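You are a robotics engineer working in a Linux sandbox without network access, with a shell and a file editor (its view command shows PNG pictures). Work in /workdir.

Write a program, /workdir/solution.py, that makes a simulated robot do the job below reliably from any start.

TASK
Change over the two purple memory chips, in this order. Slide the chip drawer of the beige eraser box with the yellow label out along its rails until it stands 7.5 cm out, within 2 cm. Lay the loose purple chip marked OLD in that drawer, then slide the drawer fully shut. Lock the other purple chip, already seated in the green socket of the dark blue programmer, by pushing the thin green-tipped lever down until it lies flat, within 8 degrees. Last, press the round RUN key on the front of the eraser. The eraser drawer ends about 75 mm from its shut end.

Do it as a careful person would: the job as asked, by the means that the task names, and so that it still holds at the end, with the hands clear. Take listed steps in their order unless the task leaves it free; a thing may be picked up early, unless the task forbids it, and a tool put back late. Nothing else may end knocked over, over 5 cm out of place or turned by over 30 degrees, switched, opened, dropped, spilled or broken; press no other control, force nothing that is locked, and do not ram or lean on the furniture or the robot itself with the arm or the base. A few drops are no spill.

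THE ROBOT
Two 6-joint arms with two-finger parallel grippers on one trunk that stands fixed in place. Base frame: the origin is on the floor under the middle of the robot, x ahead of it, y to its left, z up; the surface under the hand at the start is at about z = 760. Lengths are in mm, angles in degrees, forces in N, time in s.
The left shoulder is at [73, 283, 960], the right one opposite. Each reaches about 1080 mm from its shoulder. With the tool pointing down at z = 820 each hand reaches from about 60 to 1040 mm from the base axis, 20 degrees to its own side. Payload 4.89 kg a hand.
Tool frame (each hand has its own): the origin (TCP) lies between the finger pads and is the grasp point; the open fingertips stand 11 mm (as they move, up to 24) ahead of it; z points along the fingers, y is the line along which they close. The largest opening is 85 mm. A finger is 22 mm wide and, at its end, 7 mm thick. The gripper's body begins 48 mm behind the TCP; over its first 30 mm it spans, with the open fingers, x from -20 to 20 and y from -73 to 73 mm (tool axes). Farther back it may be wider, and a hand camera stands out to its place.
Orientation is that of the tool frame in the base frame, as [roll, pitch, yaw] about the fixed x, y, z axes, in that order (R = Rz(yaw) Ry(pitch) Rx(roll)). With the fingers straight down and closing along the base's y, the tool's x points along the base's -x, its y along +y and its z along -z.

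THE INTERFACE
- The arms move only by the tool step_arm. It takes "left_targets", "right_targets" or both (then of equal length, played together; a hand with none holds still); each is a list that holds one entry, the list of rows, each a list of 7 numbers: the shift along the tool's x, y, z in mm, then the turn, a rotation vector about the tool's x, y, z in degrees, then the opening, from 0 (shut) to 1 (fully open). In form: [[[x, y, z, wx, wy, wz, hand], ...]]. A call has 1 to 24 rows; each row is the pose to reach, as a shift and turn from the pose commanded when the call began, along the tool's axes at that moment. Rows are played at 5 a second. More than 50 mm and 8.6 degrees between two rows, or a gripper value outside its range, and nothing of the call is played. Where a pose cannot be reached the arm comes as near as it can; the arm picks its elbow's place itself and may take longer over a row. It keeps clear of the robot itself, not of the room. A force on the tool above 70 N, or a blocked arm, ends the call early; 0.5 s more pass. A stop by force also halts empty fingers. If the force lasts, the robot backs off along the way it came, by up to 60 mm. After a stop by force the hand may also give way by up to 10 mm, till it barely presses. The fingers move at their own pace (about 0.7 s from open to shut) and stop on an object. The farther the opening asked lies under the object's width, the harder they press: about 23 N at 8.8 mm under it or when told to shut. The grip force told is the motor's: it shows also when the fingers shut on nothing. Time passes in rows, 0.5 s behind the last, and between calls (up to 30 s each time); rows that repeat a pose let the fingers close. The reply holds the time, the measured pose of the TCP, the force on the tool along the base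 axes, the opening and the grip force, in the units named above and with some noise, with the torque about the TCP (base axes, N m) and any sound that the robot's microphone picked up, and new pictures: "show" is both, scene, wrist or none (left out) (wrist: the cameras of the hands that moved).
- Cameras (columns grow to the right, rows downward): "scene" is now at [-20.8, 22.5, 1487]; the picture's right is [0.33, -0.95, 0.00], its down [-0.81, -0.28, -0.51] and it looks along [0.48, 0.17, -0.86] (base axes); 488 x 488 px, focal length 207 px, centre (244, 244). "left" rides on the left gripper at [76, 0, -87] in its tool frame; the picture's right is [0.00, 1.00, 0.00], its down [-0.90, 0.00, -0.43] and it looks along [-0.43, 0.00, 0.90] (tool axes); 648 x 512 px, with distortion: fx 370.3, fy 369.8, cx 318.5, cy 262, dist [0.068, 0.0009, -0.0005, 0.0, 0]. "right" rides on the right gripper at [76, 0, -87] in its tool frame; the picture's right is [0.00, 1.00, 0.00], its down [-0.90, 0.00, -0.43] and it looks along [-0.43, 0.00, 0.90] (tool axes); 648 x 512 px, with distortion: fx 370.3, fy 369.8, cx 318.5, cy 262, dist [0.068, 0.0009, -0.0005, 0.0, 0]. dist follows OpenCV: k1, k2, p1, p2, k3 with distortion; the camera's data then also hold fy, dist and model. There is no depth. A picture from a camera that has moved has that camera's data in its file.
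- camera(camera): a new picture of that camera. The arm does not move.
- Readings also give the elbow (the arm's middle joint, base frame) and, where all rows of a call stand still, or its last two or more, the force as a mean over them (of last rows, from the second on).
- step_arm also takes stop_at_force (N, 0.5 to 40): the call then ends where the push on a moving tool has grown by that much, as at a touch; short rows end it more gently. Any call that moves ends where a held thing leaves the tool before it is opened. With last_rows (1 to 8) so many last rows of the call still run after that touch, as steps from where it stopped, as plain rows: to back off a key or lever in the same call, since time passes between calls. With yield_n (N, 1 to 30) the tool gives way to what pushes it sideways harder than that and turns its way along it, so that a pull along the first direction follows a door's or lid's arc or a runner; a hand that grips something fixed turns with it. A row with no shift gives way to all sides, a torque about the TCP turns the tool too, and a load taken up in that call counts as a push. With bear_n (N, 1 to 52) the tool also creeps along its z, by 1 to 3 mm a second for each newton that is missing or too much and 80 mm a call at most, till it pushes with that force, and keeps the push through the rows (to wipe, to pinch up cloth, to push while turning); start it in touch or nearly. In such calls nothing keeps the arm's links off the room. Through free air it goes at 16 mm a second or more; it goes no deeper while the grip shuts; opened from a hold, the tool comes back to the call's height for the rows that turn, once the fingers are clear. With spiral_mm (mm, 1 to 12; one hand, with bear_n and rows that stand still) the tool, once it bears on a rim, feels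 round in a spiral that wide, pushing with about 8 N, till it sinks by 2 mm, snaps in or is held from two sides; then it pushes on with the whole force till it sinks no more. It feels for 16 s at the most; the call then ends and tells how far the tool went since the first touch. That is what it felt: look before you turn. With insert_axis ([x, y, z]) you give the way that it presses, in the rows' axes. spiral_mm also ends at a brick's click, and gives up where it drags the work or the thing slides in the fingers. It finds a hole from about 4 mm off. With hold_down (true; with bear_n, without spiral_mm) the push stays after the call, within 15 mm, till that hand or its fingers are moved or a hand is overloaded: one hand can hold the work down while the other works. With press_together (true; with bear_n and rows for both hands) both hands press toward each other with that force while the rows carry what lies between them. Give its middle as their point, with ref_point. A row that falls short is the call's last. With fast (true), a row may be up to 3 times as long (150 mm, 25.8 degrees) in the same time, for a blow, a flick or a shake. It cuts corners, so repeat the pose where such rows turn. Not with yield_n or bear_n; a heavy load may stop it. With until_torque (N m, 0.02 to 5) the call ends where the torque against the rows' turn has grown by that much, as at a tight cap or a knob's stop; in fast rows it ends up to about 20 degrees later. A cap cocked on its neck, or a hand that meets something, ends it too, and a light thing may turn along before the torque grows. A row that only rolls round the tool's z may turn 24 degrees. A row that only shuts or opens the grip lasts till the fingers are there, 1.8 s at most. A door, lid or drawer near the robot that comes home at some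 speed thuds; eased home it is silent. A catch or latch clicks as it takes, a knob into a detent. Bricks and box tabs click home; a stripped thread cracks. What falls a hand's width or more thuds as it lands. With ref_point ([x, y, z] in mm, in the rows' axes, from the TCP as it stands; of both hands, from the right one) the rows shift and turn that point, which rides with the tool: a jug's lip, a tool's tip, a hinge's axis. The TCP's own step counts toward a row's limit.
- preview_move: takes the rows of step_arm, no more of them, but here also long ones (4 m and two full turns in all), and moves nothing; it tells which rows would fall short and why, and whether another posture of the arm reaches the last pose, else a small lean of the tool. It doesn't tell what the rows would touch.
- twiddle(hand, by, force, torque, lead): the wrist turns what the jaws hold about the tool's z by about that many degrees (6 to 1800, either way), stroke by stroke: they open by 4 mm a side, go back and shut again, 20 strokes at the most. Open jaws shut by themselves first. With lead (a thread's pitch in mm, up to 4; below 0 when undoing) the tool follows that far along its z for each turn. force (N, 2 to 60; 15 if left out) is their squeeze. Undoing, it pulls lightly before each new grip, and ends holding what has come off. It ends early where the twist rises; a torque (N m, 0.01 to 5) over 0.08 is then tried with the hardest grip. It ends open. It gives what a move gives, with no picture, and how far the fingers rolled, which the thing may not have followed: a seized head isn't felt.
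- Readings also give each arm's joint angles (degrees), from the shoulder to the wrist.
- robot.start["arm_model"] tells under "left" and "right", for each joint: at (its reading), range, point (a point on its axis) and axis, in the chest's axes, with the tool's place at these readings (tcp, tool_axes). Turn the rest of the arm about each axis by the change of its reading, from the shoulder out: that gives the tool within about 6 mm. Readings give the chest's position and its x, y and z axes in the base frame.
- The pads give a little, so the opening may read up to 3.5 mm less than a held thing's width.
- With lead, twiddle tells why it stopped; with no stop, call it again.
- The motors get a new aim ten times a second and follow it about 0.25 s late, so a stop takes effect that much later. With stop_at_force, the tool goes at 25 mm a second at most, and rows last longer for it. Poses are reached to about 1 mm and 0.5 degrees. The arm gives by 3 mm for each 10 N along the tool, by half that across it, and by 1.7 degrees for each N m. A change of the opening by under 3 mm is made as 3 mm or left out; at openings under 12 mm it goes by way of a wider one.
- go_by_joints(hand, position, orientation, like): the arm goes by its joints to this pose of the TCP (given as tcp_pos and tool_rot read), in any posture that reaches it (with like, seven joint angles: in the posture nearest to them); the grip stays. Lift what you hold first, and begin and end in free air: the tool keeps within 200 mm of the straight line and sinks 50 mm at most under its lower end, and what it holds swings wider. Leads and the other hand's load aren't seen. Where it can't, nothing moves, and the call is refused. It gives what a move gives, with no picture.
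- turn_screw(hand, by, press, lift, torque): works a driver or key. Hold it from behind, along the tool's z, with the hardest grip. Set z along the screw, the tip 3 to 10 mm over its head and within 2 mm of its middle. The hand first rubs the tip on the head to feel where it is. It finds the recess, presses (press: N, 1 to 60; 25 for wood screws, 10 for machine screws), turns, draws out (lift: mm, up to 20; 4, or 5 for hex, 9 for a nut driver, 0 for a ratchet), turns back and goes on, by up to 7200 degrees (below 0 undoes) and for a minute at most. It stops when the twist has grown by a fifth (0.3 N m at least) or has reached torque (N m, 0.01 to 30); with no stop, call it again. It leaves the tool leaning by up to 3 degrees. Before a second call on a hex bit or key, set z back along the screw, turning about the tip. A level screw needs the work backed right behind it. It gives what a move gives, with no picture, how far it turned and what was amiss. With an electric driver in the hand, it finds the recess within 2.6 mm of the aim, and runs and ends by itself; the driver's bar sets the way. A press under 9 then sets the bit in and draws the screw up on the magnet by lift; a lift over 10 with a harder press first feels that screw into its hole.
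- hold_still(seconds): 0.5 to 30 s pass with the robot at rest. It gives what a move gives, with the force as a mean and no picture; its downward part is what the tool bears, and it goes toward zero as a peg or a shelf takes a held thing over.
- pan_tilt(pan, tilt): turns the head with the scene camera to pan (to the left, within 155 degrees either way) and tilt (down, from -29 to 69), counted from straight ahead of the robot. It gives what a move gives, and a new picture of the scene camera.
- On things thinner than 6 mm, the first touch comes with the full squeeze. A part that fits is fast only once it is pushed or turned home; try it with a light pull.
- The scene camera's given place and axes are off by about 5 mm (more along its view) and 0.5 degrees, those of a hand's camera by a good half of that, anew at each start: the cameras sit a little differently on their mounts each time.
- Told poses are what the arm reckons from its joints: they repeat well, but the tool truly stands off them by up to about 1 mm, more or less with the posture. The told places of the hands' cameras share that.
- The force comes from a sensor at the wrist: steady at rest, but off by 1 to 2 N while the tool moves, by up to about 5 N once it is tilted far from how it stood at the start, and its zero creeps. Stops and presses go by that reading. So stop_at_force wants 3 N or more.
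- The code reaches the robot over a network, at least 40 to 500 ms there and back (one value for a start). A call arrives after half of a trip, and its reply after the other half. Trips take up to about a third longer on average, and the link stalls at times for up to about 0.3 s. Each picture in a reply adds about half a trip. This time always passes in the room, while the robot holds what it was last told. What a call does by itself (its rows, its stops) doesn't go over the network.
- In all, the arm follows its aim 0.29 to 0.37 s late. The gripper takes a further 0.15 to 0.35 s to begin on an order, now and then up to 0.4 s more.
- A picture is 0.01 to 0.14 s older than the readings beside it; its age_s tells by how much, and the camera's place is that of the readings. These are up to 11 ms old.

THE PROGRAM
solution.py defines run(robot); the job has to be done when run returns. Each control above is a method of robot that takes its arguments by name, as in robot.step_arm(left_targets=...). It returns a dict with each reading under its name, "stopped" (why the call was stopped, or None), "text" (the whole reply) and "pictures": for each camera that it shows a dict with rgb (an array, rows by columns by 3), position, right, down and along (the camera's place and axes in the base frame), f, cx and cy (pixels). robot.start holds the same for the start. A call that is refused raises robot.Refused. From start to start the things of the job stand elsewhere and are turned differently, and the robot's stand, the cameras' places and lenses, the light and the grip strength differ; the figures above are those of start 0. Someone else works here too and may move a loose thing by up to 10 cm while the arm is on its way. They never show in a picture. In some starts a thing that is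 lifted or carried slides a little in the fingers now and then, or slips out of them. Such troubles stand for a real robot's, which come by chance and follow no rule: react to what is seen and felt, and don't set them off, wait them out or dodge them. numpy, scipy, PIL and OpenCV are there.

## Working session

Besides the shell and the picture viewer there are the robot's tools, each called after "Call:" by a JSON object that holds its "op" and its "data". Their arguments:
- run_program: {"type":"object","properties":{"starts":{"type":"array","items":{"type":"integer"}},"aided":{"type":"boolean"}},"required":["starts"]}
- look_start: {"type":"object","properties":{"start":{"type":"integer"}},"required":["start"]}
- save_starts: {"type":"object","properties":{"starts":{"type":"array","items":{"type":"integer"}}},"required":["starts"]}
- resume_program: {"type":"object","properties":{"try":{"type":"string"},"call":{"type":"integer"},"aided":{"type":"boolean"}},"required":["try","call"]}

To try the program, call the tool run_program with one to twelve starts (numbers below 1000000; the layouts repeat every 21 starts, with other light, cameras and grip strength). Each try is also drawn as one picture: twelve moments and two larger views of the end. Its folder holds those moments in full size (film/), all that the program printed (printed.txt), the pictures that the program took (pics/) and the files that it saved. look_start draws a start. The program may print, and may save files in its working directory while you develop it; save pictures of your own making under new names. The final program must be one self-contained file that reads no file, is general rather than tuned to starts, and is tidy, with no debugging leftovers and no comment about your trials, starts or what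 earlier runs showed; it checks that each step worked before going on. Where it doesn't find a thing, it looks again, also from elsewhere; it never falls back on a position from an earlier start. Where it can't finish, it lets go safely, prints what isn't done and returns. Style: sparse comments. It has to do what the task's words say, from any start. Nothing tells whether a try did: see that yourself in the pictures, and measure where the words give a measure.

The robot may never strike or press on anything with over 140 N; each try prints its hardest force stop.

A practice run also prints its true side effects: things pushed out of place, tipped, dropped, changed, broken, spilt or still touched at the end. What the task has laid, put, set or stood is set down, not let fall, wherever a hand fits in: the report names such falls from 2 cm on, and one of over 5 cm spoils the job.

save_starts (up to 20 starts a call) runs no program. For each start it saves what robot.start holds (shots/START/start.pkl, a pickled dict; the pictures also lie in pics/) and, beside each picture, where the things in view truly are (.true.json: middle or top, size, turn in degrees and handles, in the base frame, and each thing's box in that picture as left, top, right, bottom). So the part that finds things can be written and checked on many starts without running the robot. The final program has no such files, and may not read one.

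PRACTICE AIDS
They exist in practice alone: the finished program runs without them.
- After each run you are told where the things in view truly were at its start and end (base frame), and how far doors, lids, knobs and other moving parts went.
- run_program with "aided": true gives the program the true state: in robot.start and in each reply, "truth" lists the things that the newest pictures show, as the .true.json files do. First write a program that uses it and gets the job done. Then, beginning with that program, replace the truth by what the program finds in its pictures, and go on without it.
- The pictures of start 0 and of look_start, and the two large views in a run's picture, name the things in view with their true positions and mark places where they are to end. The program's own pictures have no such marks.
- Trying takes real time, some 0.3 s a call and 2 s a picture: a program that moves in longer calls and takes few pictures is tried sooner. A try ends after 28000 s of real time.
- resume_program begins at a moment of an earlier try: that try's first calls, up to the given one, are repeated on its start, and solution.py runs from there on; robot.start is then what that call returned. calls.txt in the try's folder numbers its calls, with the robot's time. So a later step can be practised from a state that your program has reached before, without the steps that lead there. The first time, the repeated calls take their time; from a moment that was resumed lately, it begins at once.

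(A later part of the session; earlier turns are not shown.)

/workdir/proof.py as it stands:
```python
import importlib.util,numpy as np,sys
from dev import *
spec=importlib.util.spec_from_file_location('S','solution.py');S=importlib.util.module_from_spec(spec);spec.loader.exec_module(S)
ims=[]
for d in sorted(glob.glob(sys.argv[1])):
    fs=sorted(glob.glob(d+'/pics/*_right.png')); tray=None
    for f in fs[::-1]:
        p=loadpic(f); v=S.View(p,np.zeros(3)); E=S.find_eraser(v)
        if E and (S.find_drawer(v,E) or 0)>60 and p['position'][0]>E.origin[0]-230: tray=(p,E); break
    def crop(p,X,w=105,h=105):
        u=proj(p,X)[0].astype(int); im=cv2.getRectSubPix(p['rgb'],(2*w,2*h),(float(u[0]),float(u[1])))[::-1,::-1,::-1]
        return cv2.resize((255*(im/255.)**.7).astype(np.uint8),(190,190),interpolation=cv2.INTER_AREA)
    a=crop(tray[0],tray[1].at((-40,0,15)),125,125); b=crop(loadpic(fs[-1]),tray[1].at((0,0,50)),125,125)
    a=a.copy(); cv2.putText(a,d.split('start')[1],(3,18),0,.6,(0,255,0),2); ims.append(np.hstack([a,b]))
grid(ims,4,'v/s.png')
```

View /workdir/v/s.png

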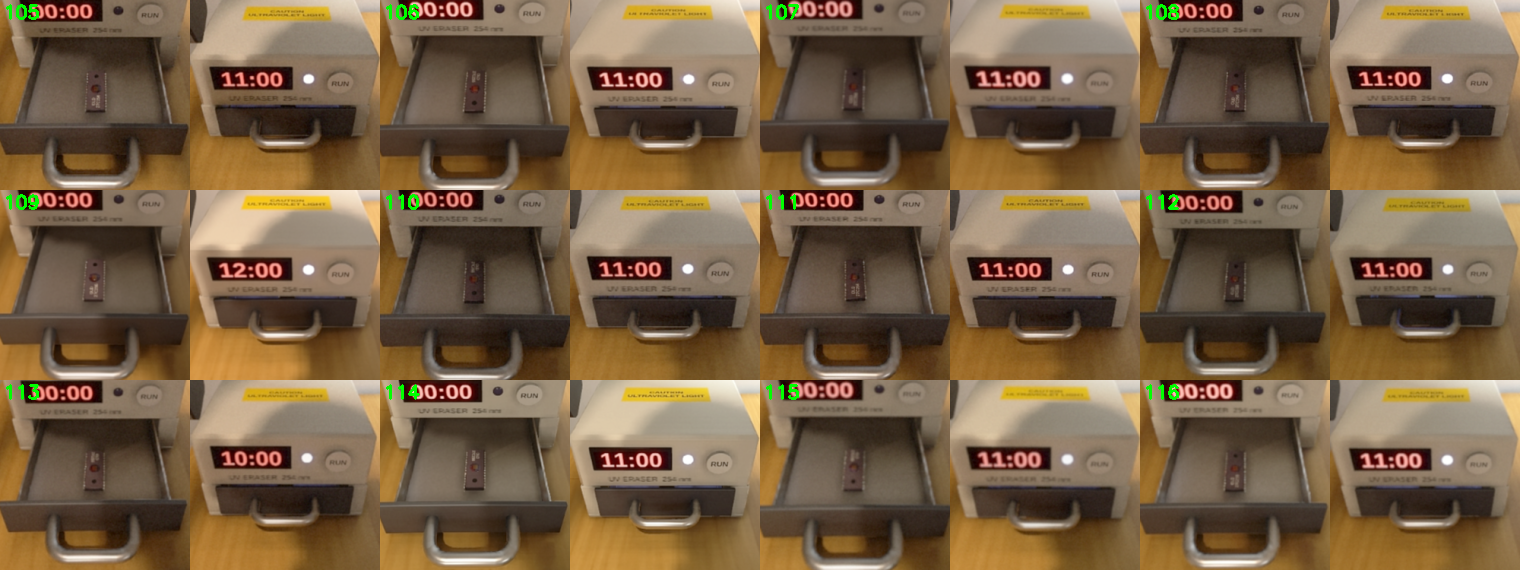

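Call:
{"op": "run_program", "data": {"starts": [117,118,119,120,121,122,123,124,125]}}

```text
start 117: the program ran to its end; ended at 152 s after 54 calls; force stops 0; side effects: none; picture: runs/026_start117/film.png
truly, at the start (base frame, mm): eraser drawer middle [885.0, -20.0, 773.0], slid to 30.0 (shut 0.0, open 85.0); used memory chip middle [590.0, -193.0, 763.0], turned -72.0 degrees; eraser tray top [870.0, -20.0, 769.0], turned -90.0 degrees; socket lever middle [655.0, -72.0, 809.0], turned to 50.0 degrees (shut 0.0, open 88.0); eraser start key middle [859.0, -62.0, 824.0], slid to -0.0 (shut 0.0, open 2.0); lamp arm middle [653.0, 29.0, 1172.0], turned to 50.0 degrees (shut 0.0, open 50.0); black wire reel middle [620.0, 352.0, 1046.0], turned -90.0 degrees; green wire reel middle [600.0, 428.0, 1046.0], turned -90.0 degrees; lamp shade middle [924.0, -204.0, 1209.0], turned to 0.0 degrees (shut 0.0, open 40.0); serial terminal middle [844.0, -294.0, 835.0], turned -90.0 degrees; capture key middle [777.0, -363.0, 790.0], slid to -0.0 (shut 0.0, open 2.0); timer chip middle [698.0, -348.0, 768.0], turned -85.0 degrees; memory test key middle [777.0, -317.0, 790.0], slid to -0.0 (shut 0.0, open 2.0); static memory chip middle [697.0, -310.0, 768.0], turned -94.0 degrees; steel tweezers middle [718.0, -414.0, 764.0], turned -6.0 degrees; tweezer leg middle [710.0, -409.0, 763.0], turned to 0.0 degrees (shut 0.0, open 4.0)
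truly, at the end (base frame, mm): eraser drawer middle [916.0, -20.0, 773.0], slid to 0.0 (shut 0.0, open 85.0); used memory chip middle [901.0, -20.0, 774.0], turned -91.0 degrees; eraser tray top [901.0, -20.0, 769.0], turned -90.0 degrees; socket lever middle [649.0, -72.0, 795.0], turned to 88.0 degrees (shut 0.0, open 88.0); eraser start key middle [860.0, -62.0, 824.0], slid to -0.0 (shut 0.0, open 2.0); blank memory chip middle [695.0, -88.0, 799.0], turned -90.0 degrees; write key middle [673.0, -138.0, 789.0], slid to -0.0 (shut 0.0, open 2.0); blank check key middle [705.0, -138.0, 789.0], slid to -0.0 (shut 0.0, open 2.0); chip programmer middle [695.0, -110.0, 779.0], turned -90.0 degrees; desk lamp switch middle [569.0, 68.0, 795.0], slid to -0.0 (shut 0.0, open 2.0); terminal power key middle [777.0, -225.0, 790.0], slid to -0.0 (shut 0.0, open 2.0); lamp arm middle [653.0, 29.0, 1172.0], turned to 50.0 degrees (shut 0.0, open 50.0); programmer cable middle [798.0, -152.0, 766.0]; chip tray middle [698.0, -290.0, 766.0], turned -90.0 degrees; black wire reel middle [620.0, 352.0, 1046.0], turned -90.0 degrees; enter key middle [777.0, -271.0, 790.0], slid to -0.0 (shut 0.0, open 2.0)
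truly, parts that move: eraser drawer slides from 0 (shut) to 85 (open) mm: 30 at the start, -0 to 75.1 on the way, 0 at the end; socket lever turns from 0 (shut) to 88 (open) degrees: 50 at the start, 50 to 88 on the way, 88 at the end; eraser start key slides from 0 (shut) to 2 (open) mm: -0 at the start, -0 to 1.5 on the way, -0 at the end; lamp arm turns from 0 (shut) to 50 (open) degrees: 50 at the start, 50 to 50 on the way, 50 at the end; lamp shade turns from 0 (shut) to 40 (open) degrees: 0 at the start, 0 to 0 on the way, 0 at the end; capture key slides from 0 (shut) to 2 (open) mm: -0 at the start, -0 to -0 on the way, -0 at the end; memory test key slides from 0 (shut) to 2 (open) mm: -0 at the start, -0 to -0 on the way, -0 at the end; tweezer leg turns from 0 (shut) to 4 (open) degrees: 0 at the start, 0 to 0 on the way, 0 at the end
all steps done

start 118: the program ran to its end; ended at 139 s after 54 calls; force stops 0; side effects: none; picture: runs/026_start118/film.png
truly, at the start (base frame, mm): eraser drawer middle [935.0, 30.0, 773.0], slid to 30.0 (shut 0.0, open 85.0); used memory chip middle [626.0, -66.0, 763.0], turned 70.0 degrees; eraser tray top [920.0, 30.0, 769.0], turned -90.0 degrees; socket lever middle [705.0, -22.0, 809.0], turned to 50.0 degrees (shut 0.0, open 88.0); eraser start key middle [909.0, -12.0, 824.0], slid to -0.0 (shut 0.0, open 2.0); green wire reel middle [650.0, 478.0, 1046.0], turned -90.0 degrees; write key middle [723.0, -88.0, 789.0], slid to -0.0 (shut 0.0, open 2.0); static memory chip middle [747.0, -260.0, 768.0], turned -94.0 degrees; lamp arm middle [703.0, 79.0, 1172.0], turned to 50.0 degrees (shut 0.0, open 50.0); chip tray middle [748.0, -240.0, 766.0], turned -90.0 degrees; blank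 check key middle [755.0, -88.0, 789.0], slid to -0.0 (shut 0.0, open 2.0); timer chip middle [748.0, -298.0, 768.0], turned -85.0 degrees; blank memory chip middle [745.0, -38.0, 799.0], turned -90.0 degrees; chip programmer middle [745.0, -60.0, 779.0], turned -90.0 degrees; enter key middle [827.0, -221.0, 790.0], slid to -0.0 (shut 0.0, open 2.0); terminal power key middle [827.0, -175.0, 790.0], slid to -0.0 (shut 0.0, open 2.0)
truly, at the end (base frame, mm): eraser drawer middle [966.0, 30.0, 773.0], slid to 0.0 (shut 0.0, open 85.0); used memory chip middle [951.0, 31.0, 774.0], turned 89.0 degrees; eraser tray top [951.0, 30.0, 769.0], turned -90.0 degrees; socket lever middle [699.0, -22.0, 795.0], turned to 88.0 degrees (shut 0.0, open 88.0); eraser start key middle [910.0, -11.0, 824.0], slid to -0.0 (shut 0.0, open 2.0); blank memory chip middle [745.0, -38.0, 799.0], turned -90.0 degrees; write key middle [723.0, -88.0, 789.0], slid to -0.0 (shut 0.0, open 2.0); blank check key middle [755.0, -88.0, 789.0], slid to -0.0 (shut 0.0, open 2.0); chip programmer middle [745.0, -60.0, 779.0], turned -90.0 degrees; desk lamp switch middle [619.0, 118.0, 795.0], slid to -0.0 (shut 0.0, open 2.0); terminal power key middle [827.0, -175.0, 790.0], slid to -0.0 (shut 0.0, open 2.0); programmer cable middle [848.0, -102.0, 766.0]; green wire reel middle [650.0, 478.0, 1046.0], turned -90.0 degrees; chip tray middle [748.0, -240.0, 766.0], turned -90.0 degrees; enter key middle [827.0, -221.0, 790.0], slid to -0.0 (shut 0.0, open 2.0); static memory chip middle [747.0, -260.0, 768.0], turned -94.0 degrees
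truly, parts that move: eraser drawer slides from 0 (shut) to 85 (open) mm: 30 at the start, -0 to 74.9 on the way, 0 at the end; socket lever turns from 0 (shut) to 88 (open) degrees: 50 at the start, 50 to 88 on the way, 88 at the end; eraser start key slides from 0 (shut) to 2 (open) mm: -0 at the start, -0 to 1.5 on the way, -0 at the end; write key slides from 0 (shut) to 2 (open) mm: -0 at the start, -0 to -0 on the way, -0 at the end; lamp arm turns from 0 (shut) to 50 (open) degrees: 50 at the start, 50 to 50 on the way, 50 at the end; blank check key slides from 0 (shut) to 2 (open) mm: -0 at the start, -0 to -0 on the way, -0 at the end; enter key slides from 0 (shut) to 2 (open) mm: -0 at the start, -0 to -0 on the way, -0 at the end; terminal power key slides from 0 (shut) to 2 (open) mm: -0 at the start, -0 to -0 on the way, -0 at the end
all steps done

start 119: the program ran to its end; ended at 138 s after 54 calls; force stops 0; side effects: none; picture: runs/026_start119/film.png
truly, at the start (base frame, mm): eraser drawer middle [885.0, 80.0, 773.0], slid to 30.0 (shut 0.0, open 85.0); used memory chip middle [493.0, -188.0, 763.0], turned -67.0 degrees; eraser tray top [870.0, 80.0, 769.0], turned -90.0 degrees; socket lever middle [655.0, 28.0, 809.0], turned to 50.0 degrees (shut 0.0, open 88.0); lamp arm middle [653.0, 129.0, 1172.0], turned to 50.0 degrees (shut 0.0, open 50.0); desk lamp switch middle [569.0, 168.0, 795.0], slid to -0.0 (shut 0.0, open 2.0); green wire reel middle [600.0, 528.0, 1046.0], turned -90.0 degrees; yellow wire reel middle [620.0, 604.0, 1046.0], turned -90.0 degrees; write key middle [673.0, -38.0, 789.0], slid to -0.0 (shut 0.0, open 2.0); static memory chip middle [697.0, -210.0, 768.0], turned -94.0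 degrees; chip tray middle [698.0, -190.0, 766.0], turned -90.0 degrees; timer chip middle [698.0, -248.0, 768.0], turned -85.0 degrees; blank memory chip middle [695.0, 12.0, 799.0], turned -90.0 degrees; blank check key middle [705.0, -38.0, 789.0], slid to -0.0 (shut 0.0, open 2.0); lamp shade middle [924.0, -104.0, 1209.0], turned to 0.0 degrees (shut 0.0, open 40.0); enter key middle [777.0, -171.0, 790.0], slid to -0.0 (shut 0.0, open 2.0)
truly, at the end (base frame, mm): eraser drawer middle [916.0, 79.0, 773.0], slid to 0.0 (shut 0.0, open 85.0); eraser tray top [900.0, 79.0, 769.0], turned -90.0 degrees; socket lever middle [649.0, 28.0, 795.0], turned to 88.0 degrees (shut 0.0, open 88.0); eraser start key middle [860.0, 37.0, 824.0], slid to -0.0 (shut 0.0, open 2.0); blank memory chip middle [695.0, 12.0, 799.0], turned -90.0 degrees; write key middle [673.0, -38.0, 789.0], slid to -0.0 (shut 0.0, open 2.0); blank check key middle [705.0, -38.0, 789.0], slid to -0.0 (shut 0.0, open 2.0); chip programmer middle [695.0, -10.0, 779.0], turned -90.0 degrees; desk lamp switch middle [569.0, 168.0, 795.0], slid to -0.0 (shut 0.0, open 2.0); terminal power key middle [777.0, -125.0, 790.0], slid to -0.0 (shut 0.0, open 2.0); programmer cable middle [798.0, -52.0, 766.0]; lamp arm middle [653.0, 129.0, 1172.0], turned to 50.0 degrees (shut 0.0, open 50.0); chip tray middle [698.0, -190.0, 766.0], turned -90.0 degrees; enter key middle [777.0, -171.0, 790.0], slid to -0.0 (shut 0.0, open 2.0); static memory chip middle [697.0, -210.0, 768.0], turned -94.0 degrees; green wire reel middle [600.0, 528.0, 1046.0], turned -90.0 degrees
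truly, parts that move: eraser drawer slides from 0 (shut) to 85 (open) mm: 30 at the start, -0 to 75.2 on the way, 0 at the end; socket lever turns from 0 (shut) to 88 (open) degrees: 50 at the start, 50 to 88 on the way, 88 at the end; lamp arm turns from 0 (shut) to 50 (open) degrees: 50 at the start, 50 to 50 on the way, 50 at the end; desk lamp switch slides from 0 (shut) to 2 (open) mm: -0 at the start, -0 to -0 on the way, -0 at the end; write key slides from 0 (shut) to 2 (open) mm: -0 at the start, -0 to -0 on the way, -0 at the end; blank check key slides from 0 (shut) to 2 (open) mm: -0 at the start, -0 to -0 on the way, -0 at the end; lamp shade turns from 0 (shut) to 40 (open) degrees: 0 at the start, 0 to 0 on the way, 0 at the end; enter key slides from 0 (shut) to 2 (open) mm: -0 at the start, -0 to -0 on the way, -0 at the end
all steps done

start 120: the program ran to its end; ended at 133 s after 54 calls; force stops 0; side effects: none; picture: runs/026_start120/film.png
truly, at the start (base frame, mm): eraser drawer middle [935.0, -20.0, 773.0], slid to 30.0 (shut 0.0, open 85.0); used memory chip middle [666.0, -93.0, 763.0], turned 45.0 degrees; eraser tray top [920.0, -20.0, 769.0], turned -90.0 degrees; socket lever middle [705.0, -72.0, 809.0], turned to 50.0 degrees (shut 0.0, open 88.0); eraser start key middle [909.0, -62.0, 824.0], slid to -0.0 (shut 0.0, open 2.0); black wire reel middle [670.0, 352.0, 1046.0], turned -90.0 degrees; lamp arm middle [703.0, 29.0, 1172.0], turned to 50.0 degrees (shut 0.0, open 50.0); write key middle [723.0, -138.0, 789.0], slid to -0.0 (shut 0.0, open 2.0); green wire reel middle [650.0, 428.0, 1046.0], turned -90.0 degrees; blank check key middle [755.0, -138.0, 789.0], slid to -0.0 (shut 0.0,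 open 2.0); static memory chip middle [747.0, -310.0, 768.0], turned -94.0 degrees; chip tray middle [748.0, -290.0, 766.0], turned -90.0 degrees; blank memory chip middle [745.0, -88.0, 799.0], turned -90.0 degrees; chip programmer middle [745.0, -110.0, 779.0], turned -90.0 degrees; timer chip middle [748.0, -348.0, 768.0], turned -85.0 degrees; terminal power key middle [827.0, -225.0, 790.0], slid to -0.0 (shut 0.0, open 2.0)
truly, at the end (base frame, mm): eraser drawer middle [966.0, -20.0, 773.0], slid to 0.0 (shut 0.0, open 85.0); used memory chip middle [951.0, -20.0, 774.0], turned 89.0 degrees; eraser tray top [951.0, -20.0, 769.0], turned -90.0 degrees; socket lever middle [699.0, -72.0, 795.0], turned to 88.0 degrees (shut 0.0, open 88.0); eraser start key middle [910.0, -62.0, 824.0], slid to -0.0 (shut 0.0, open 2.0); blank memory chip middle [745.0, -88.0, 799.0], turned -90.0 degrees; write key middle [723.0, -138.0, 789.0], slid to -0.0 (shut 0.0, open 2.0); blank check key middle [755.0, -138.0, 789.0], slid to -0.0 (shut 0.0, open 2.0); chip programmer middle [745.0, -110.0, 779.0], turned -90.0 degrees; desk lamp switch middle [619.0, 68.0, 795.0], slid to -0.0 (shut 0.0, open 2.0); black wire reel middle [670.0, 352.0, 1046.0], turned -90.0 degrees; lamp arm middle [703.0, 29.0, 1172.0], turned to 50.0 degrees (shut 0.0, open 50.0); terminal power key middle [827.0, -225.0, 790.0], slid to -0.0 (shut 0.0, open 2.0); programmer cable middle [848.0, -152.0, 766.0]; chip tray middle [748.0, -290.0, 766.0], turned -90.0 degrees; enter key middle [827.0, -271.0, 790.0], slid to -0.0 (shut 0.0, open 2.0)
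truly, parts that move: eraser drawer slides from 0 (shut) to 85 (open) mm: 30 at the start, -0 to 74.9 on the way, 0 at the end; socket lever turns from 0 (shut) to 88 (open) degrees: 50 at the start, 50 to 88 on the way, 88 at the end; eraser start key slides from 0 (shut) to 2 (open) mm: -0 at the start, -0 to 1.5 on the way, -0 at the end; lamp arm turns from 0 (shut) to 50 (open) degrees: 50 at the start, 50 to 50 on the way, 50 at the end; write key slides from 0 (shut) to 2 (open) mm: -0 at the start, -0 to -0 on the way, -0 at the end; blank check key slides from 0 (shut) to 2 (open) mm: -0 at the start, -0 to -0 on the way, -0 at the end; terminal power key slides from 0 (shut) to 2 (open) mm: -0 at the start, -0 to -0 on the way, -0 at the end; desk lamp switch slides from 0 (shut) to 2 (open) mm: -0 at the start, -0 to -0 on the way, -0 at the end
all steps done

start 121: the program ran to its end; ended at 141 s after 53 calls; force stops 0; side effects: none; picture: runs/026_start121/film.png
truly, at the start (base frame, mm): eraser drawer middle [935.0, 30.0, 773.0], slid to 30.0 (shut 0.0, open 85.0); used memory chip middle [613.0, 65.0, 763.0], turned -59.0 degrees; eraser tray top [920.0, 30.0, 769.0], turned -90.0 degrees; socket lever middle [705.0, -22.0, 809.0], turned to 50.0 degrees (shut 0.0, open 88.0); eraser start key middle [909.0, -12.0, 824.0], slid to -0.0 (shut 0.0, open 2.0); green wire reel middle [650.0, 478.0, 1046.0], turned -90.0 degrees; lamp arm middle [703.0, 79.0, 1172.0], turned to 50.0 degrees (shut 0.0, open 50.0); desk lamp switch middle [619.0, 118.0, 795.0], slid to -0.0 (shut 0.0, open 2.0); yellow wire reel middle [670.0, 554.0, 1046.0], turned -90.0 degrees; write key middle [723.0, -88.0, 789.0], slid to -0.0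 (shut 0.0, open 2.0); blank memory chip middle [745.0, -38.0, 799.0], turned -90.0 degrees; blank check key middle [755.0, -88.0, 789.0], slid to -0.0 (shut 0.0, open 2.0); chip programmer middle [745.0, -60.0, 779.0], turned -90.0 degrees; red wire reel middle [650.0, 630.0, 1046.0], turned -90.0 degrees; static memory chip middle [747.0, -260.0, 768.0], turned -94.0 degrees; chip tray middle [748.0, -240.0, 766.0], turned -90.0 degrees
truly, at the end (base frame, mm): eraser drawer middle [966.0, 31.0, 773.0], slid to 0.0 (shut 0.0, open 85.0); used memory chip middle [949.0, 33.0, 774.0], turned -91.0 degrees; eraser tray top [951.0, 32.0, 769.0], turned -91.0 degrees; socket lever middle [699.0, -22.0, 795.0], turned to 88.0 degrees (shut 0.0, open 88.0); eraser start key middle [909.0, -10.0, 824.0], slid to -0.0 (shut 0.0, open 2.0); blank memory chip middle [745.0, -38.0, 799.0], turned -90.0 degrees; write key middle [723.0, -88.0, 789.0], slid to -0.0 (shut 0.0, open 2.0); blank check key middle [755.0, -88.0, 789.0], slid to -0.0 (shut 0.0, open 2.0); chip programmer middle [745.0, -60.0, 779.0], turned -90.0 degrees; desk lamp switch middle [619.0, 118.0, 795.0], slid to -0.0 (shut 0.0, open 2.0); terminal power key middle [827.0, -175.0, 790.0], slid to -0.0 (shut 0.0, open 2.0); programmer cable middle [848.0, -102.0, 766.0]; green wire reel middle [650.0, 478.0, 1046.0], turned -90.0 degrees; chip tray middle [748.0, -240.0, 766.0], turned -90.0 degrees; lamp arm middle [703.0, 79.0, 1172.0], turned to 50.0 degrees (shut 0.0, open 50.0); enter key middle [827.0, -221.0, 790.0], slid to -0.0 (shut 0.0, open 2.0)
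truly, parts that move: eraser drawer slides from 0 (shut) to 85 (open) mm: 30 at the start, -0 to 74.7 on the way, 0 at the end; socket lever turns from 0 (shut) to 88 (open) degrees: 50 at the start, 50 to 88 on the way, 88 at the end; eraser start key slides from 0 (shut) to 2 (open) mm: -0 at the start, -0 to 1.5 on the way, -0 at the end; lamp arm turns from 0 (shut) to 50 (open) degrees: 50 at the start, 50 to 50 on the way, 50 at the end; desk lamp switch slides from 0 (shut) to 2 (open) mm: -0 at the start, -0 to -0 on the way, -0 at the end; write key slides from 0 (shut) to 2 (open) mm: -0 at the start, -0 to -0 on the way, -0 at the end; blank check key slides from 0 (shut) to 2 (open) mm: -0 at the start, -0 to -0 on the way, -0 at the end; terminal power key slides from 0 (shut) to 2 (open) mm: -0 at the start, -0 to -0 on the way, -0 at the end
all steps done

start 122: the program ran to its end; ended at 137 s after 54 calls; force stops 0; side effects: none; picture: runs/026_start122/film.png
truly, at the start (base frame, mm): eraser drawer middle [985.0, 30.0, 773.0], slid to 30.0 (shut 0.0, open 85.0); used memory chip middle [613.0, -79.0, 763.0], turned 148.0 degrees; eraser tray top [970.0, 30.0, 769.0], turned -90.0 degrees; eraser start key middle [959.0, -12.0, 824.0], slid to -0.0 (shut 0.0, open 2.0); lamp arm middle [753.0, 79.0, 1172.0], turned to 50.0 degrees (shut 0.0, open 50.0); black wire reel middle [720.0, 402.0, 1046.0], turned -90.0 degrees; green wire reel middle [700.0, 478.0, 1046.0], turned -90.0 degrees; desk lamp switch middle [669.0, 118.0, 795.0], slid to -0.0 (shut 0.0, open 2.0); yellow wire reel middle [720.0, 554.0, 1046.0], turned -90.0 degrees; write key middle [773.0, -88.0, 789.0], slid to -0.0 (shut 0.0, open 2.0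); static memory chip middle [797.0, -260.0, 768.0], turned -94.0 degrees; chip tray middle [798.0, -240.0, 766.0], turned -90.0 degrees; timer chip middle [798.0, -298.0, 768.0], turned -85.0 degrees; blank check key middle [805.0, -88.0, 789.0], slid to -0.0 (shut 0.0, open 2.0)
truly, at the end (base frame, mm): eraser drawer middle [1015.0, 29.0, 773.0], slid to 0.0 (shut 0.0, open 85.0); used memory chip middle [1001.0, 29.0, 774.0], turned 90.0 degrees; eraser tray top [1000.0, 29.0, 769.0], turned -90.0 degrees; socket lever middle [749.0, -22.0, 795.0], turned to 88.0 degrees (shut 0.0, open 88.0); eraser start key middle [959.0, -13.0, 824.0], slid to -0.0 (shut 0.0, open 2.0); blank memory chip middle [795.0, -38.0, 799.0], turned -90.0 degrees; write key middle [773.0, -88.0, 789.0], slid to -0.0 (shut 0.0, open 2.0); blank check key middle [805.0, -88.0, 789.0], slid to -0.0 (shut 0.0, open 2.0); chip programmer middle [795.0, -60.0, 779.0], turned -90.0 degrees; desk lamp switch middle [669.0, 118.0, 795.0], slid to -0.0 (shut 0.0, open 2.0); terminal power key middle [877.0, -175.0, 790.0], slid to -0.0 (shut 0.0, open 2.0); lamp arm middle [753.0, 79.0, 1172.0], turned to 50.0 degrees (shut 0.0, open 50.0); programmer cable middle [898.0, -102.0, 766.0]; chip tray middle [798.0, -240.0, 766.0], turned -90.0 degrees; enter key middle [877.0, -221.0, 790.0], slid to -0.0 (shut 0.0, open 2.0); static memory chip middle [797.0, -260.0, 768.0], turned -94.0 degrees
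truly, parts that move: eraser drawer slides from 0 (shut) to 85 (open) mm: 30 at the start, -0 to 75.3 on the way, 0 at the end; eraser start key slides from 0 (shut) to 2 (open) mm: -0 at the start, -0 to 1.5 on the way, -0 at the end; lamp arm turns from 0 (shut) to 50 (open) degrees: 50 at the start, 50 to 50 on the way, 50 at the end; desk lamp switch slides from 0 (shut) to 2 (open) mm: -0 at the start, -0 to -0 on the way, -0 at the end; write key slides from 0 (shut) to 2 (open) mm: -0 at the start, -0 to -0 on the way, -0 at the end; blank check key slides from 0 (shut) to 2 (open) mm: -0 at the start, -0 to -0 on the way, -0 at the end; socket lever turns from 0 (shut) to 88 (open) degrees: 50 at the start, 50 to 88 on the way, 88 at the end; terminal power key slides from 0 (shut) to 2 (open) mm: -0 at the start, -0 to -0 on the way, -0 at the end
all steps done

start 123: the program ran to its end; ended at 145 s after 54 calls; force stops 0; side effects: none; picture: runs/026_start123/film.png
truly, at the start (base frame, mm): eraser drawer middle [885.0, 80.0, 773.0], slid to 30.0 (shut 0.0, open 85.0); used memory chip middle [564.0, -19.0, 763.0], turned -3.0 degrees; eraser tray top [870.0, 80.0, 769.0], turned -90.0 degrees; socket lever middle [655.0, 28.0, 809.0], turned to 50.0 degrees (shut 0.0, open 88.0); eraser start key middle [859.0, 38.0, 824.0], slid to -0.0 (shut 0.0, open 2.0); lamp arm middle [653.0, 129.0, 1172.0], turned to 50.0 degrees (shut 0.0, open 50.0); black wire reel middle [620.0, 452.0, 1046.0], turned -90.0 degrees; write key middle [673.0, -38.0, 789.0], slid to -0.0 (shut 0.0, open 2.0); blank check key middle [705.0, -38.0, 789.0], slid to -0.0 (shut 0.0, open 2.0); blank memory chip middle [695.0, 12.0, 799.0], turned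 -90.0 degrees; green wire reel middle [600.0, 528.0, 1046.0], turned -90.0 degrees; static memory chip middle [697.0, -210.0, 768.0], turned -94.0 degrees; chip tray middle [698.0, -190.0, 766.0], turned -90.0 degrees; chip programmer middle [695.0, -10.0, 779.0], turned -90.0 degrees; desk lamp switch middle [569.0, 168.0, 795.0], slid to -0.0 (shut 0.0, open 2.0); timer chip middle [698.0, -248.0, 768.0], turned -85.0 degrees
truly, at the end (base frame, mm): eraser drawer middle [915.0, 80.0, 773.0], slid to 0.0 (shut 0.0, open 85.0); used memory chip middle [900.0, 80.0, 774.0], turned -89.0 degrees; eraser tray top [900.0, 80.0, 769.0], turned -90.0 degrees; socket lever middle [649.0, 28.0, 795.0], turned to 88.0 degrees (shut 0.0, open 88.0); eraser start key middle [859.0, 38.0, 824.0], slid to -0.0 (shut 0.0, open 2.0); blank memory chip middle [695.0, 12.0, 799.0], turned -90.0 degrees; write key middle [673.0, -38.0, 789.0], slid to -0.0 (shut 0.0, open 2.0); blank check key middle [705.0, -38.0, 789.0], slid to -0.0 (shut 0.0, open 2.0); chip programmer middle [695.0, -10.0, 779.0], turned -90.0 degrees; lamp arm middle [653.0, 129.0, 1172.0], turned to 50.0 degrees (shut 0.0, open 50.0); desk lamp switch middle [569.0, 168.0, 795.0], slid to -0.0 (shut 0.0, open 2.0); terminal power key middle [777.0, -125.0, 790.0], slid to -0.0 (shut 0.0, open 2.0); programmer cable middle [798.0, -52.0, 766.0]; black wire reel middle [620.0, 452.0, 1046.0], turned -90.0 degrees; chip tray middle [698.0, -190.0, 766.0], turned -90.0 degrees; enter key middle [777.0, -171.0, 790.0], slid to -0.0 (shut 0.0, open 2.0)
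truly, parts that move: eraser drawer slides from 0 (shut) to 85 (open) mm: 30 at the start, -0 to 74.6 on the way, 0 at the end; socket lever turns from 0 (shut) to 88 (open) degrees: 50 at the start, 50 to 88 on the way, 88 at the end; eraser start key slides from 0 (shut) to 2 (open) mm: -0 at the start, -0 to 1.4 on the way, -0 at the end; lamp arm turns from 0 (shut) to 50 (open) degrees: 50 at the start, 50 to 50 on the way, 50 at the end; write key slides from 0 (shut) to 2 (open) mm: -0 at the start, -0 to -0 on the way, -0 at the end; blank check key slides from 0 (shut) to 2 (open) mm: -0 at the start, -0 to -0 on the way, -0 at the end; desk lamp switch slides from 0 (shut) to 2 (open) mm: -0 at the start, -0 to -0 on the way, -0 at the end; terminal power key slides from 0 (shut) to 2 (open) mm: -0 at the start, -0 to -0 on the way, -0 at the end
all steps done

start 124: the program ran to its end; ended at 145 s after 53 calls; force stops 0; side effects: none; picture: runs/026_start124/film.png
truly, at the start (base frame, mm): eraser drawer middle [885.0, 80.0, 773.0], slid to 30.0 (shut 0.0, open 85.0); used memory chip middle [501.0, 130.0, 763.0], turned 102.0 degrees; eraser tray top [870.0, 80.0, 769.0], turned -90.0 degrees; socket lever middle [655.0, 28.0, 809.0], turned to 50.0 degrees (shut 0.0, open 88.0); eraser start key middle [859.0, 38.0, 824.0], slid to -0.0 (shut 0.0, open 2.0); lamp arm middle [653.0, 129.0, 1172.0], turned to 50.0 degrees (shut 0.0, open 50.0); desk lamp switch middle [569.0, 168.0, 795.0], slid to -0.0 (shut 0.0, open 2.0); green wire reel middle [600.0, 528.0, 1046.0], turned -90.0 degrees; static memory chip middle [697.0, -210.0, 768.0], turned -94.0 degrees; timer chip middle [698.0, -248.0, 768.0], turned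 -85.0 degrees; serial terminal middle [844.0, -194.0, 835.0], turned -90.0 degrees; chip tray middle [698.0, -190.0, 766.0], turned -90.0 degrees; memory test key middle [777.0, -217.0, 790.0], slid to -0.0 (shut 0.0, open 2.0); enter key middle [777.0, -171.0, 790.0], slid to -0.0 (shut 0.0, open 2.0); capture key middle [777.0, -263.0, 790.0], slid to -0.0 (shut 0.0, open 2.0); terminal power key middle [777.0, -125.0, 790.0], slid to -0.0 (shut 0.0, open 2.0)
truly, at the end (base frame, mm): eraser drawer middle [915.0, 80.0, 773.0], slid to 0.0 (shut 0.0, open 85.0); used memory chip middle [899.0, 80.0, 774.0], turned 89.0 degrees; eraser tray top [899.0, 80.0, 769.0], turned -90.0 degrees; socket lever middle [649.0, 28.0, 795.0], turned to 88.0 degrees (shut 0.0, open 88.0); eraser start key middle [858.0, 38.0, 824.0], slid to -0.0 (shut 0.0, open 2.0); blank memory chip middle [695.0, 12.0, 799.0], turned -90.0 degrees; write key middle [673.0, -38.0, 789.0], slid to -0.0 (shut 0.0, open 2.0); blank check key middle [705.0, -38.0, 789.0], slid to -0.0 (shut 0.0, open 2.0); chip programmer middle [695.0, -10.0, 779.0], turned -90.0 degrees; desk lamp switch middle [569.0, 168.0, 795.0], slid to -0.0 (shut 0.0, open 2.0); lamp arm middle [653.0, 129.0, 1172.0], turned to 50.0 degrees (shut 0.0, open 50.0); terminal power key middle [777.0, -125.0, 790.0], slid to -0.0 (shut 0.0, open 2.0); programmer cable middle [798.0, -52.0, 766.0]; chip tray middle [698.0, -190.0, 766.0], turned -90.0 degrees; enter key middle [777.0, -171.0, 790.0], slid to -0.0 (shut 0.0, open 2.0); static memory chip middle [697.0, -210.0, 768.0], turned -94.0 degrees
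truly, parts that move: eraser drawer slides from 0 (shut) to 85 (open) mm: 30 at the start, -0 to 74.8 on the way, 0 at the end; socket lever turns from 0 (shut) to 88 (open) degrees: 50 at the start, 50 to 88 on the way, 88 at the end; eraser start key slides from 0 (shut) to 2 (open) mm: -0 at the start, -0 to 1.5 on the way, -0 at the end; lamp arm turns from 0 (shut) to 50 (open) degrees: 50 at the start, 50 to 50 on the way, 50 at the end; desk lamp switch slides from 0 (shut) to 2 (open) mm: -0 at the start, -0 to -0 on the way, -0 at the end; memory test key slides from 0 (shut) to 2 (open) mm: -0 at the start, -0 to -0 on the way, -0 at the end; enter key slides from 0 (shut) to 2 (open) mm: -0 at the start, -0 to -0 on the way, -0 at the end; capture key slides from 0 (shut) to 2 (open) mm: -0 at the start, -0 to -0 on the way, -0 at the end
all steps done

start 125: the program ran to its end; ended at 141 s after 54 calls; force stops 0; side effects: none; picture: runs/026_start125/film.png
truly, at the start (base frame, mm): eraser drawer middle [835.0, 130.0, 773.0], slid to 30.0 (shut 0.0, open 85.0); used memory chip middle [579.0, -87.0, 763.0], turned 103.0 degrees; eraser tray top [820.0, 130.0, 769.0], turned -90.0 degrees; socket lever middle [605.0, 78.0, 809.0], turned to 50.0 degrees (shut 0.0, open 88.0); eraser start key middle [809.0, 88.0, 824.0], slid to -0.0 (shut 0.0, open 2.0); lamp arm middle [603.0, 179.0, 1172.0], turned to 50.0 degrees (shut 0.0, open 50.0); desk lamp switch middle [519.0, 218.0, 795.0], slid to -0.0 (shut 0.0, open 2.0); green wire reel middle [550.0, 578.0, 1046.0], turned -90.0 degrees; lamp shade middle [874.0, -54.0, 1209.0], turned to 0.0 degrees (shut 0.0, open 40.0); serial terminal middle [794.0, -144.0,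 835.0], turned -90.0 degrees; capture key middle [727.0, -213.0, 790.0], slid to -0.0 (shut 0.0, open 2.0); memory test key middle [727.0, -167.0, 790.0], slid to -0.0 (shut 0.0, open 2.0); timer chip middle [648.0, -198.0, 768.0], turned -85.0 degrees; static memory chip middle [647.0, -160.0, 768.0], turned -94.0 degrees; enter key middle [727.0, -121.0, 790.0], slid to -0.0 (shut 0.0, open 2.0); chip tray middle [648.0, -140.0, 766.0], turned -90.0 degrees
truly, at the end (base frame, mm): eraser drawer middle [866.0, 131.0, 773.0], slid to 0.0 (shut 0.0, open 85.0); used memory chip middle [851.0, 131.0, 774.0], turned 90.0 degrees; eraser tray top [851.0, 131.0, 769.0], turned -91.0 degrees; socket lever middle [599.0, 78.0, 795.0], turned to 88.0 degrees (shut 0.0, open 88.0); eraser start key middle [809.0, 89.0, 824.0], slid to -0.0 (shut 0.0, open 2.0); blank memory chip middle [645.0, 62.0, 799.0], turned -90.0 degrees; write key middle [623.0, 12.0, 789.0], slid to -0.0 (shut 0.0, open 2.0); blank check key middle [655.0, 12.0, 789.0], slid to -0.0 (shut 0.0, open 2.0); chip programmer middle [645.0, 40.0, 779.0], turned -90.0 degrees; lamp arm middle [603.0, 179.0, 1172.0], turned to 50.0 degrees (shut 0.0, open 50.0); desk lamp switch middle [519.0, 218.0, 795.0], slid to -0.0 (shut 0.0, open 2.0); terminal power key middle [727.0, -75.0, 790.0], slid to -0.0 (shut 0.0, open 2.0); programmer cable middle [748.0, -2.0, 766.0]; chip tray middle [648.0, -140.0, 766.0], turned -90.0 degrees; enter key middle [727.0, -121.0, 790.0], slid to -0.0 (shut 0.0, open 2.0); static memory chip middle [647.0, -160.0, 768.0], turned -94.0 degrees
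truly, parts that move: eraser drawer slides from 0 (shut) to 85 (open) mm: 30 at the start, -0 to 75.2 on the way, 0 at the end; socket lever turns from 0 (shut) to 88 (open) degrees: 50 at the start, 50 to 88 on the way, 88 at the end; eraser start key slides from 0 (shut) to 2 (open) mm: -0 at the start, -0 to 1.5 on the way, -0 at the end; lamp arm turns from 0 (shut) to 50 (open) degrees: 50 at the start, 50 to 50 on the way, 50 at the end; desk lamp switch slides from 0 (shut) to 2 (open) mm: -0 at the start, -0 to -0 on the way, -0 at the end; lamp shade turns from 0 (shut) to 40 (open) degrees: 0 at the start, 0 to 0 on the way, 0 at the end; capture key slides from 0 (shut) to 2 (open) mm: -0 at the start, -0 to -0 on the way, -0 at the end; memory test key slides from 0 (shut) to 2 (open) mm: -0 at the start, -0 to -0 on the way, -0 at the end
all steps done
```

```bash
cd /workdir && cmp solution.py sol_v012.py && echo same && python -m py_compile solution.py && grep -nE "truth|open\(|pickle|imwrite|\.save" solution.py; ls runs | tail -14; python proof.py 'runs/026_*'
```

```text
same
025_start112
025_start113
025_start114
025_start115
025_start116
026_start117
026_start118
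026_start119
026_start120
026_start121
026_start122
026_start123
026_start124
026_start125
```

View /workdir/v/s.png

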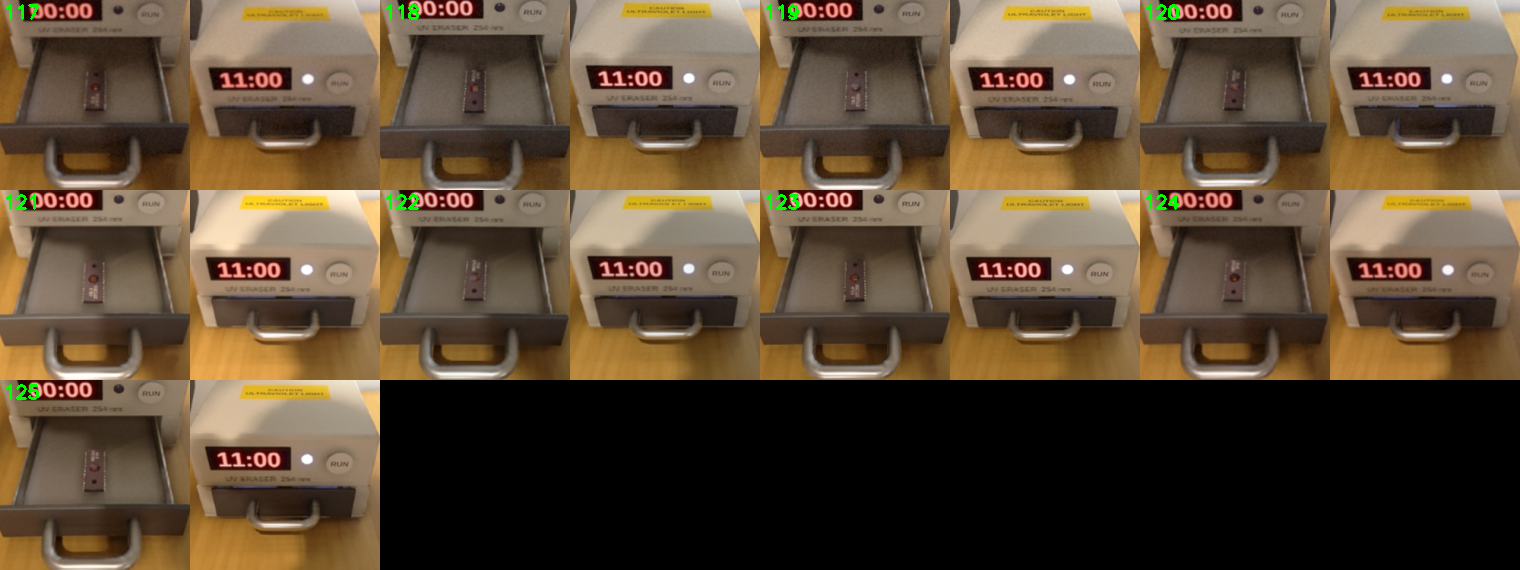

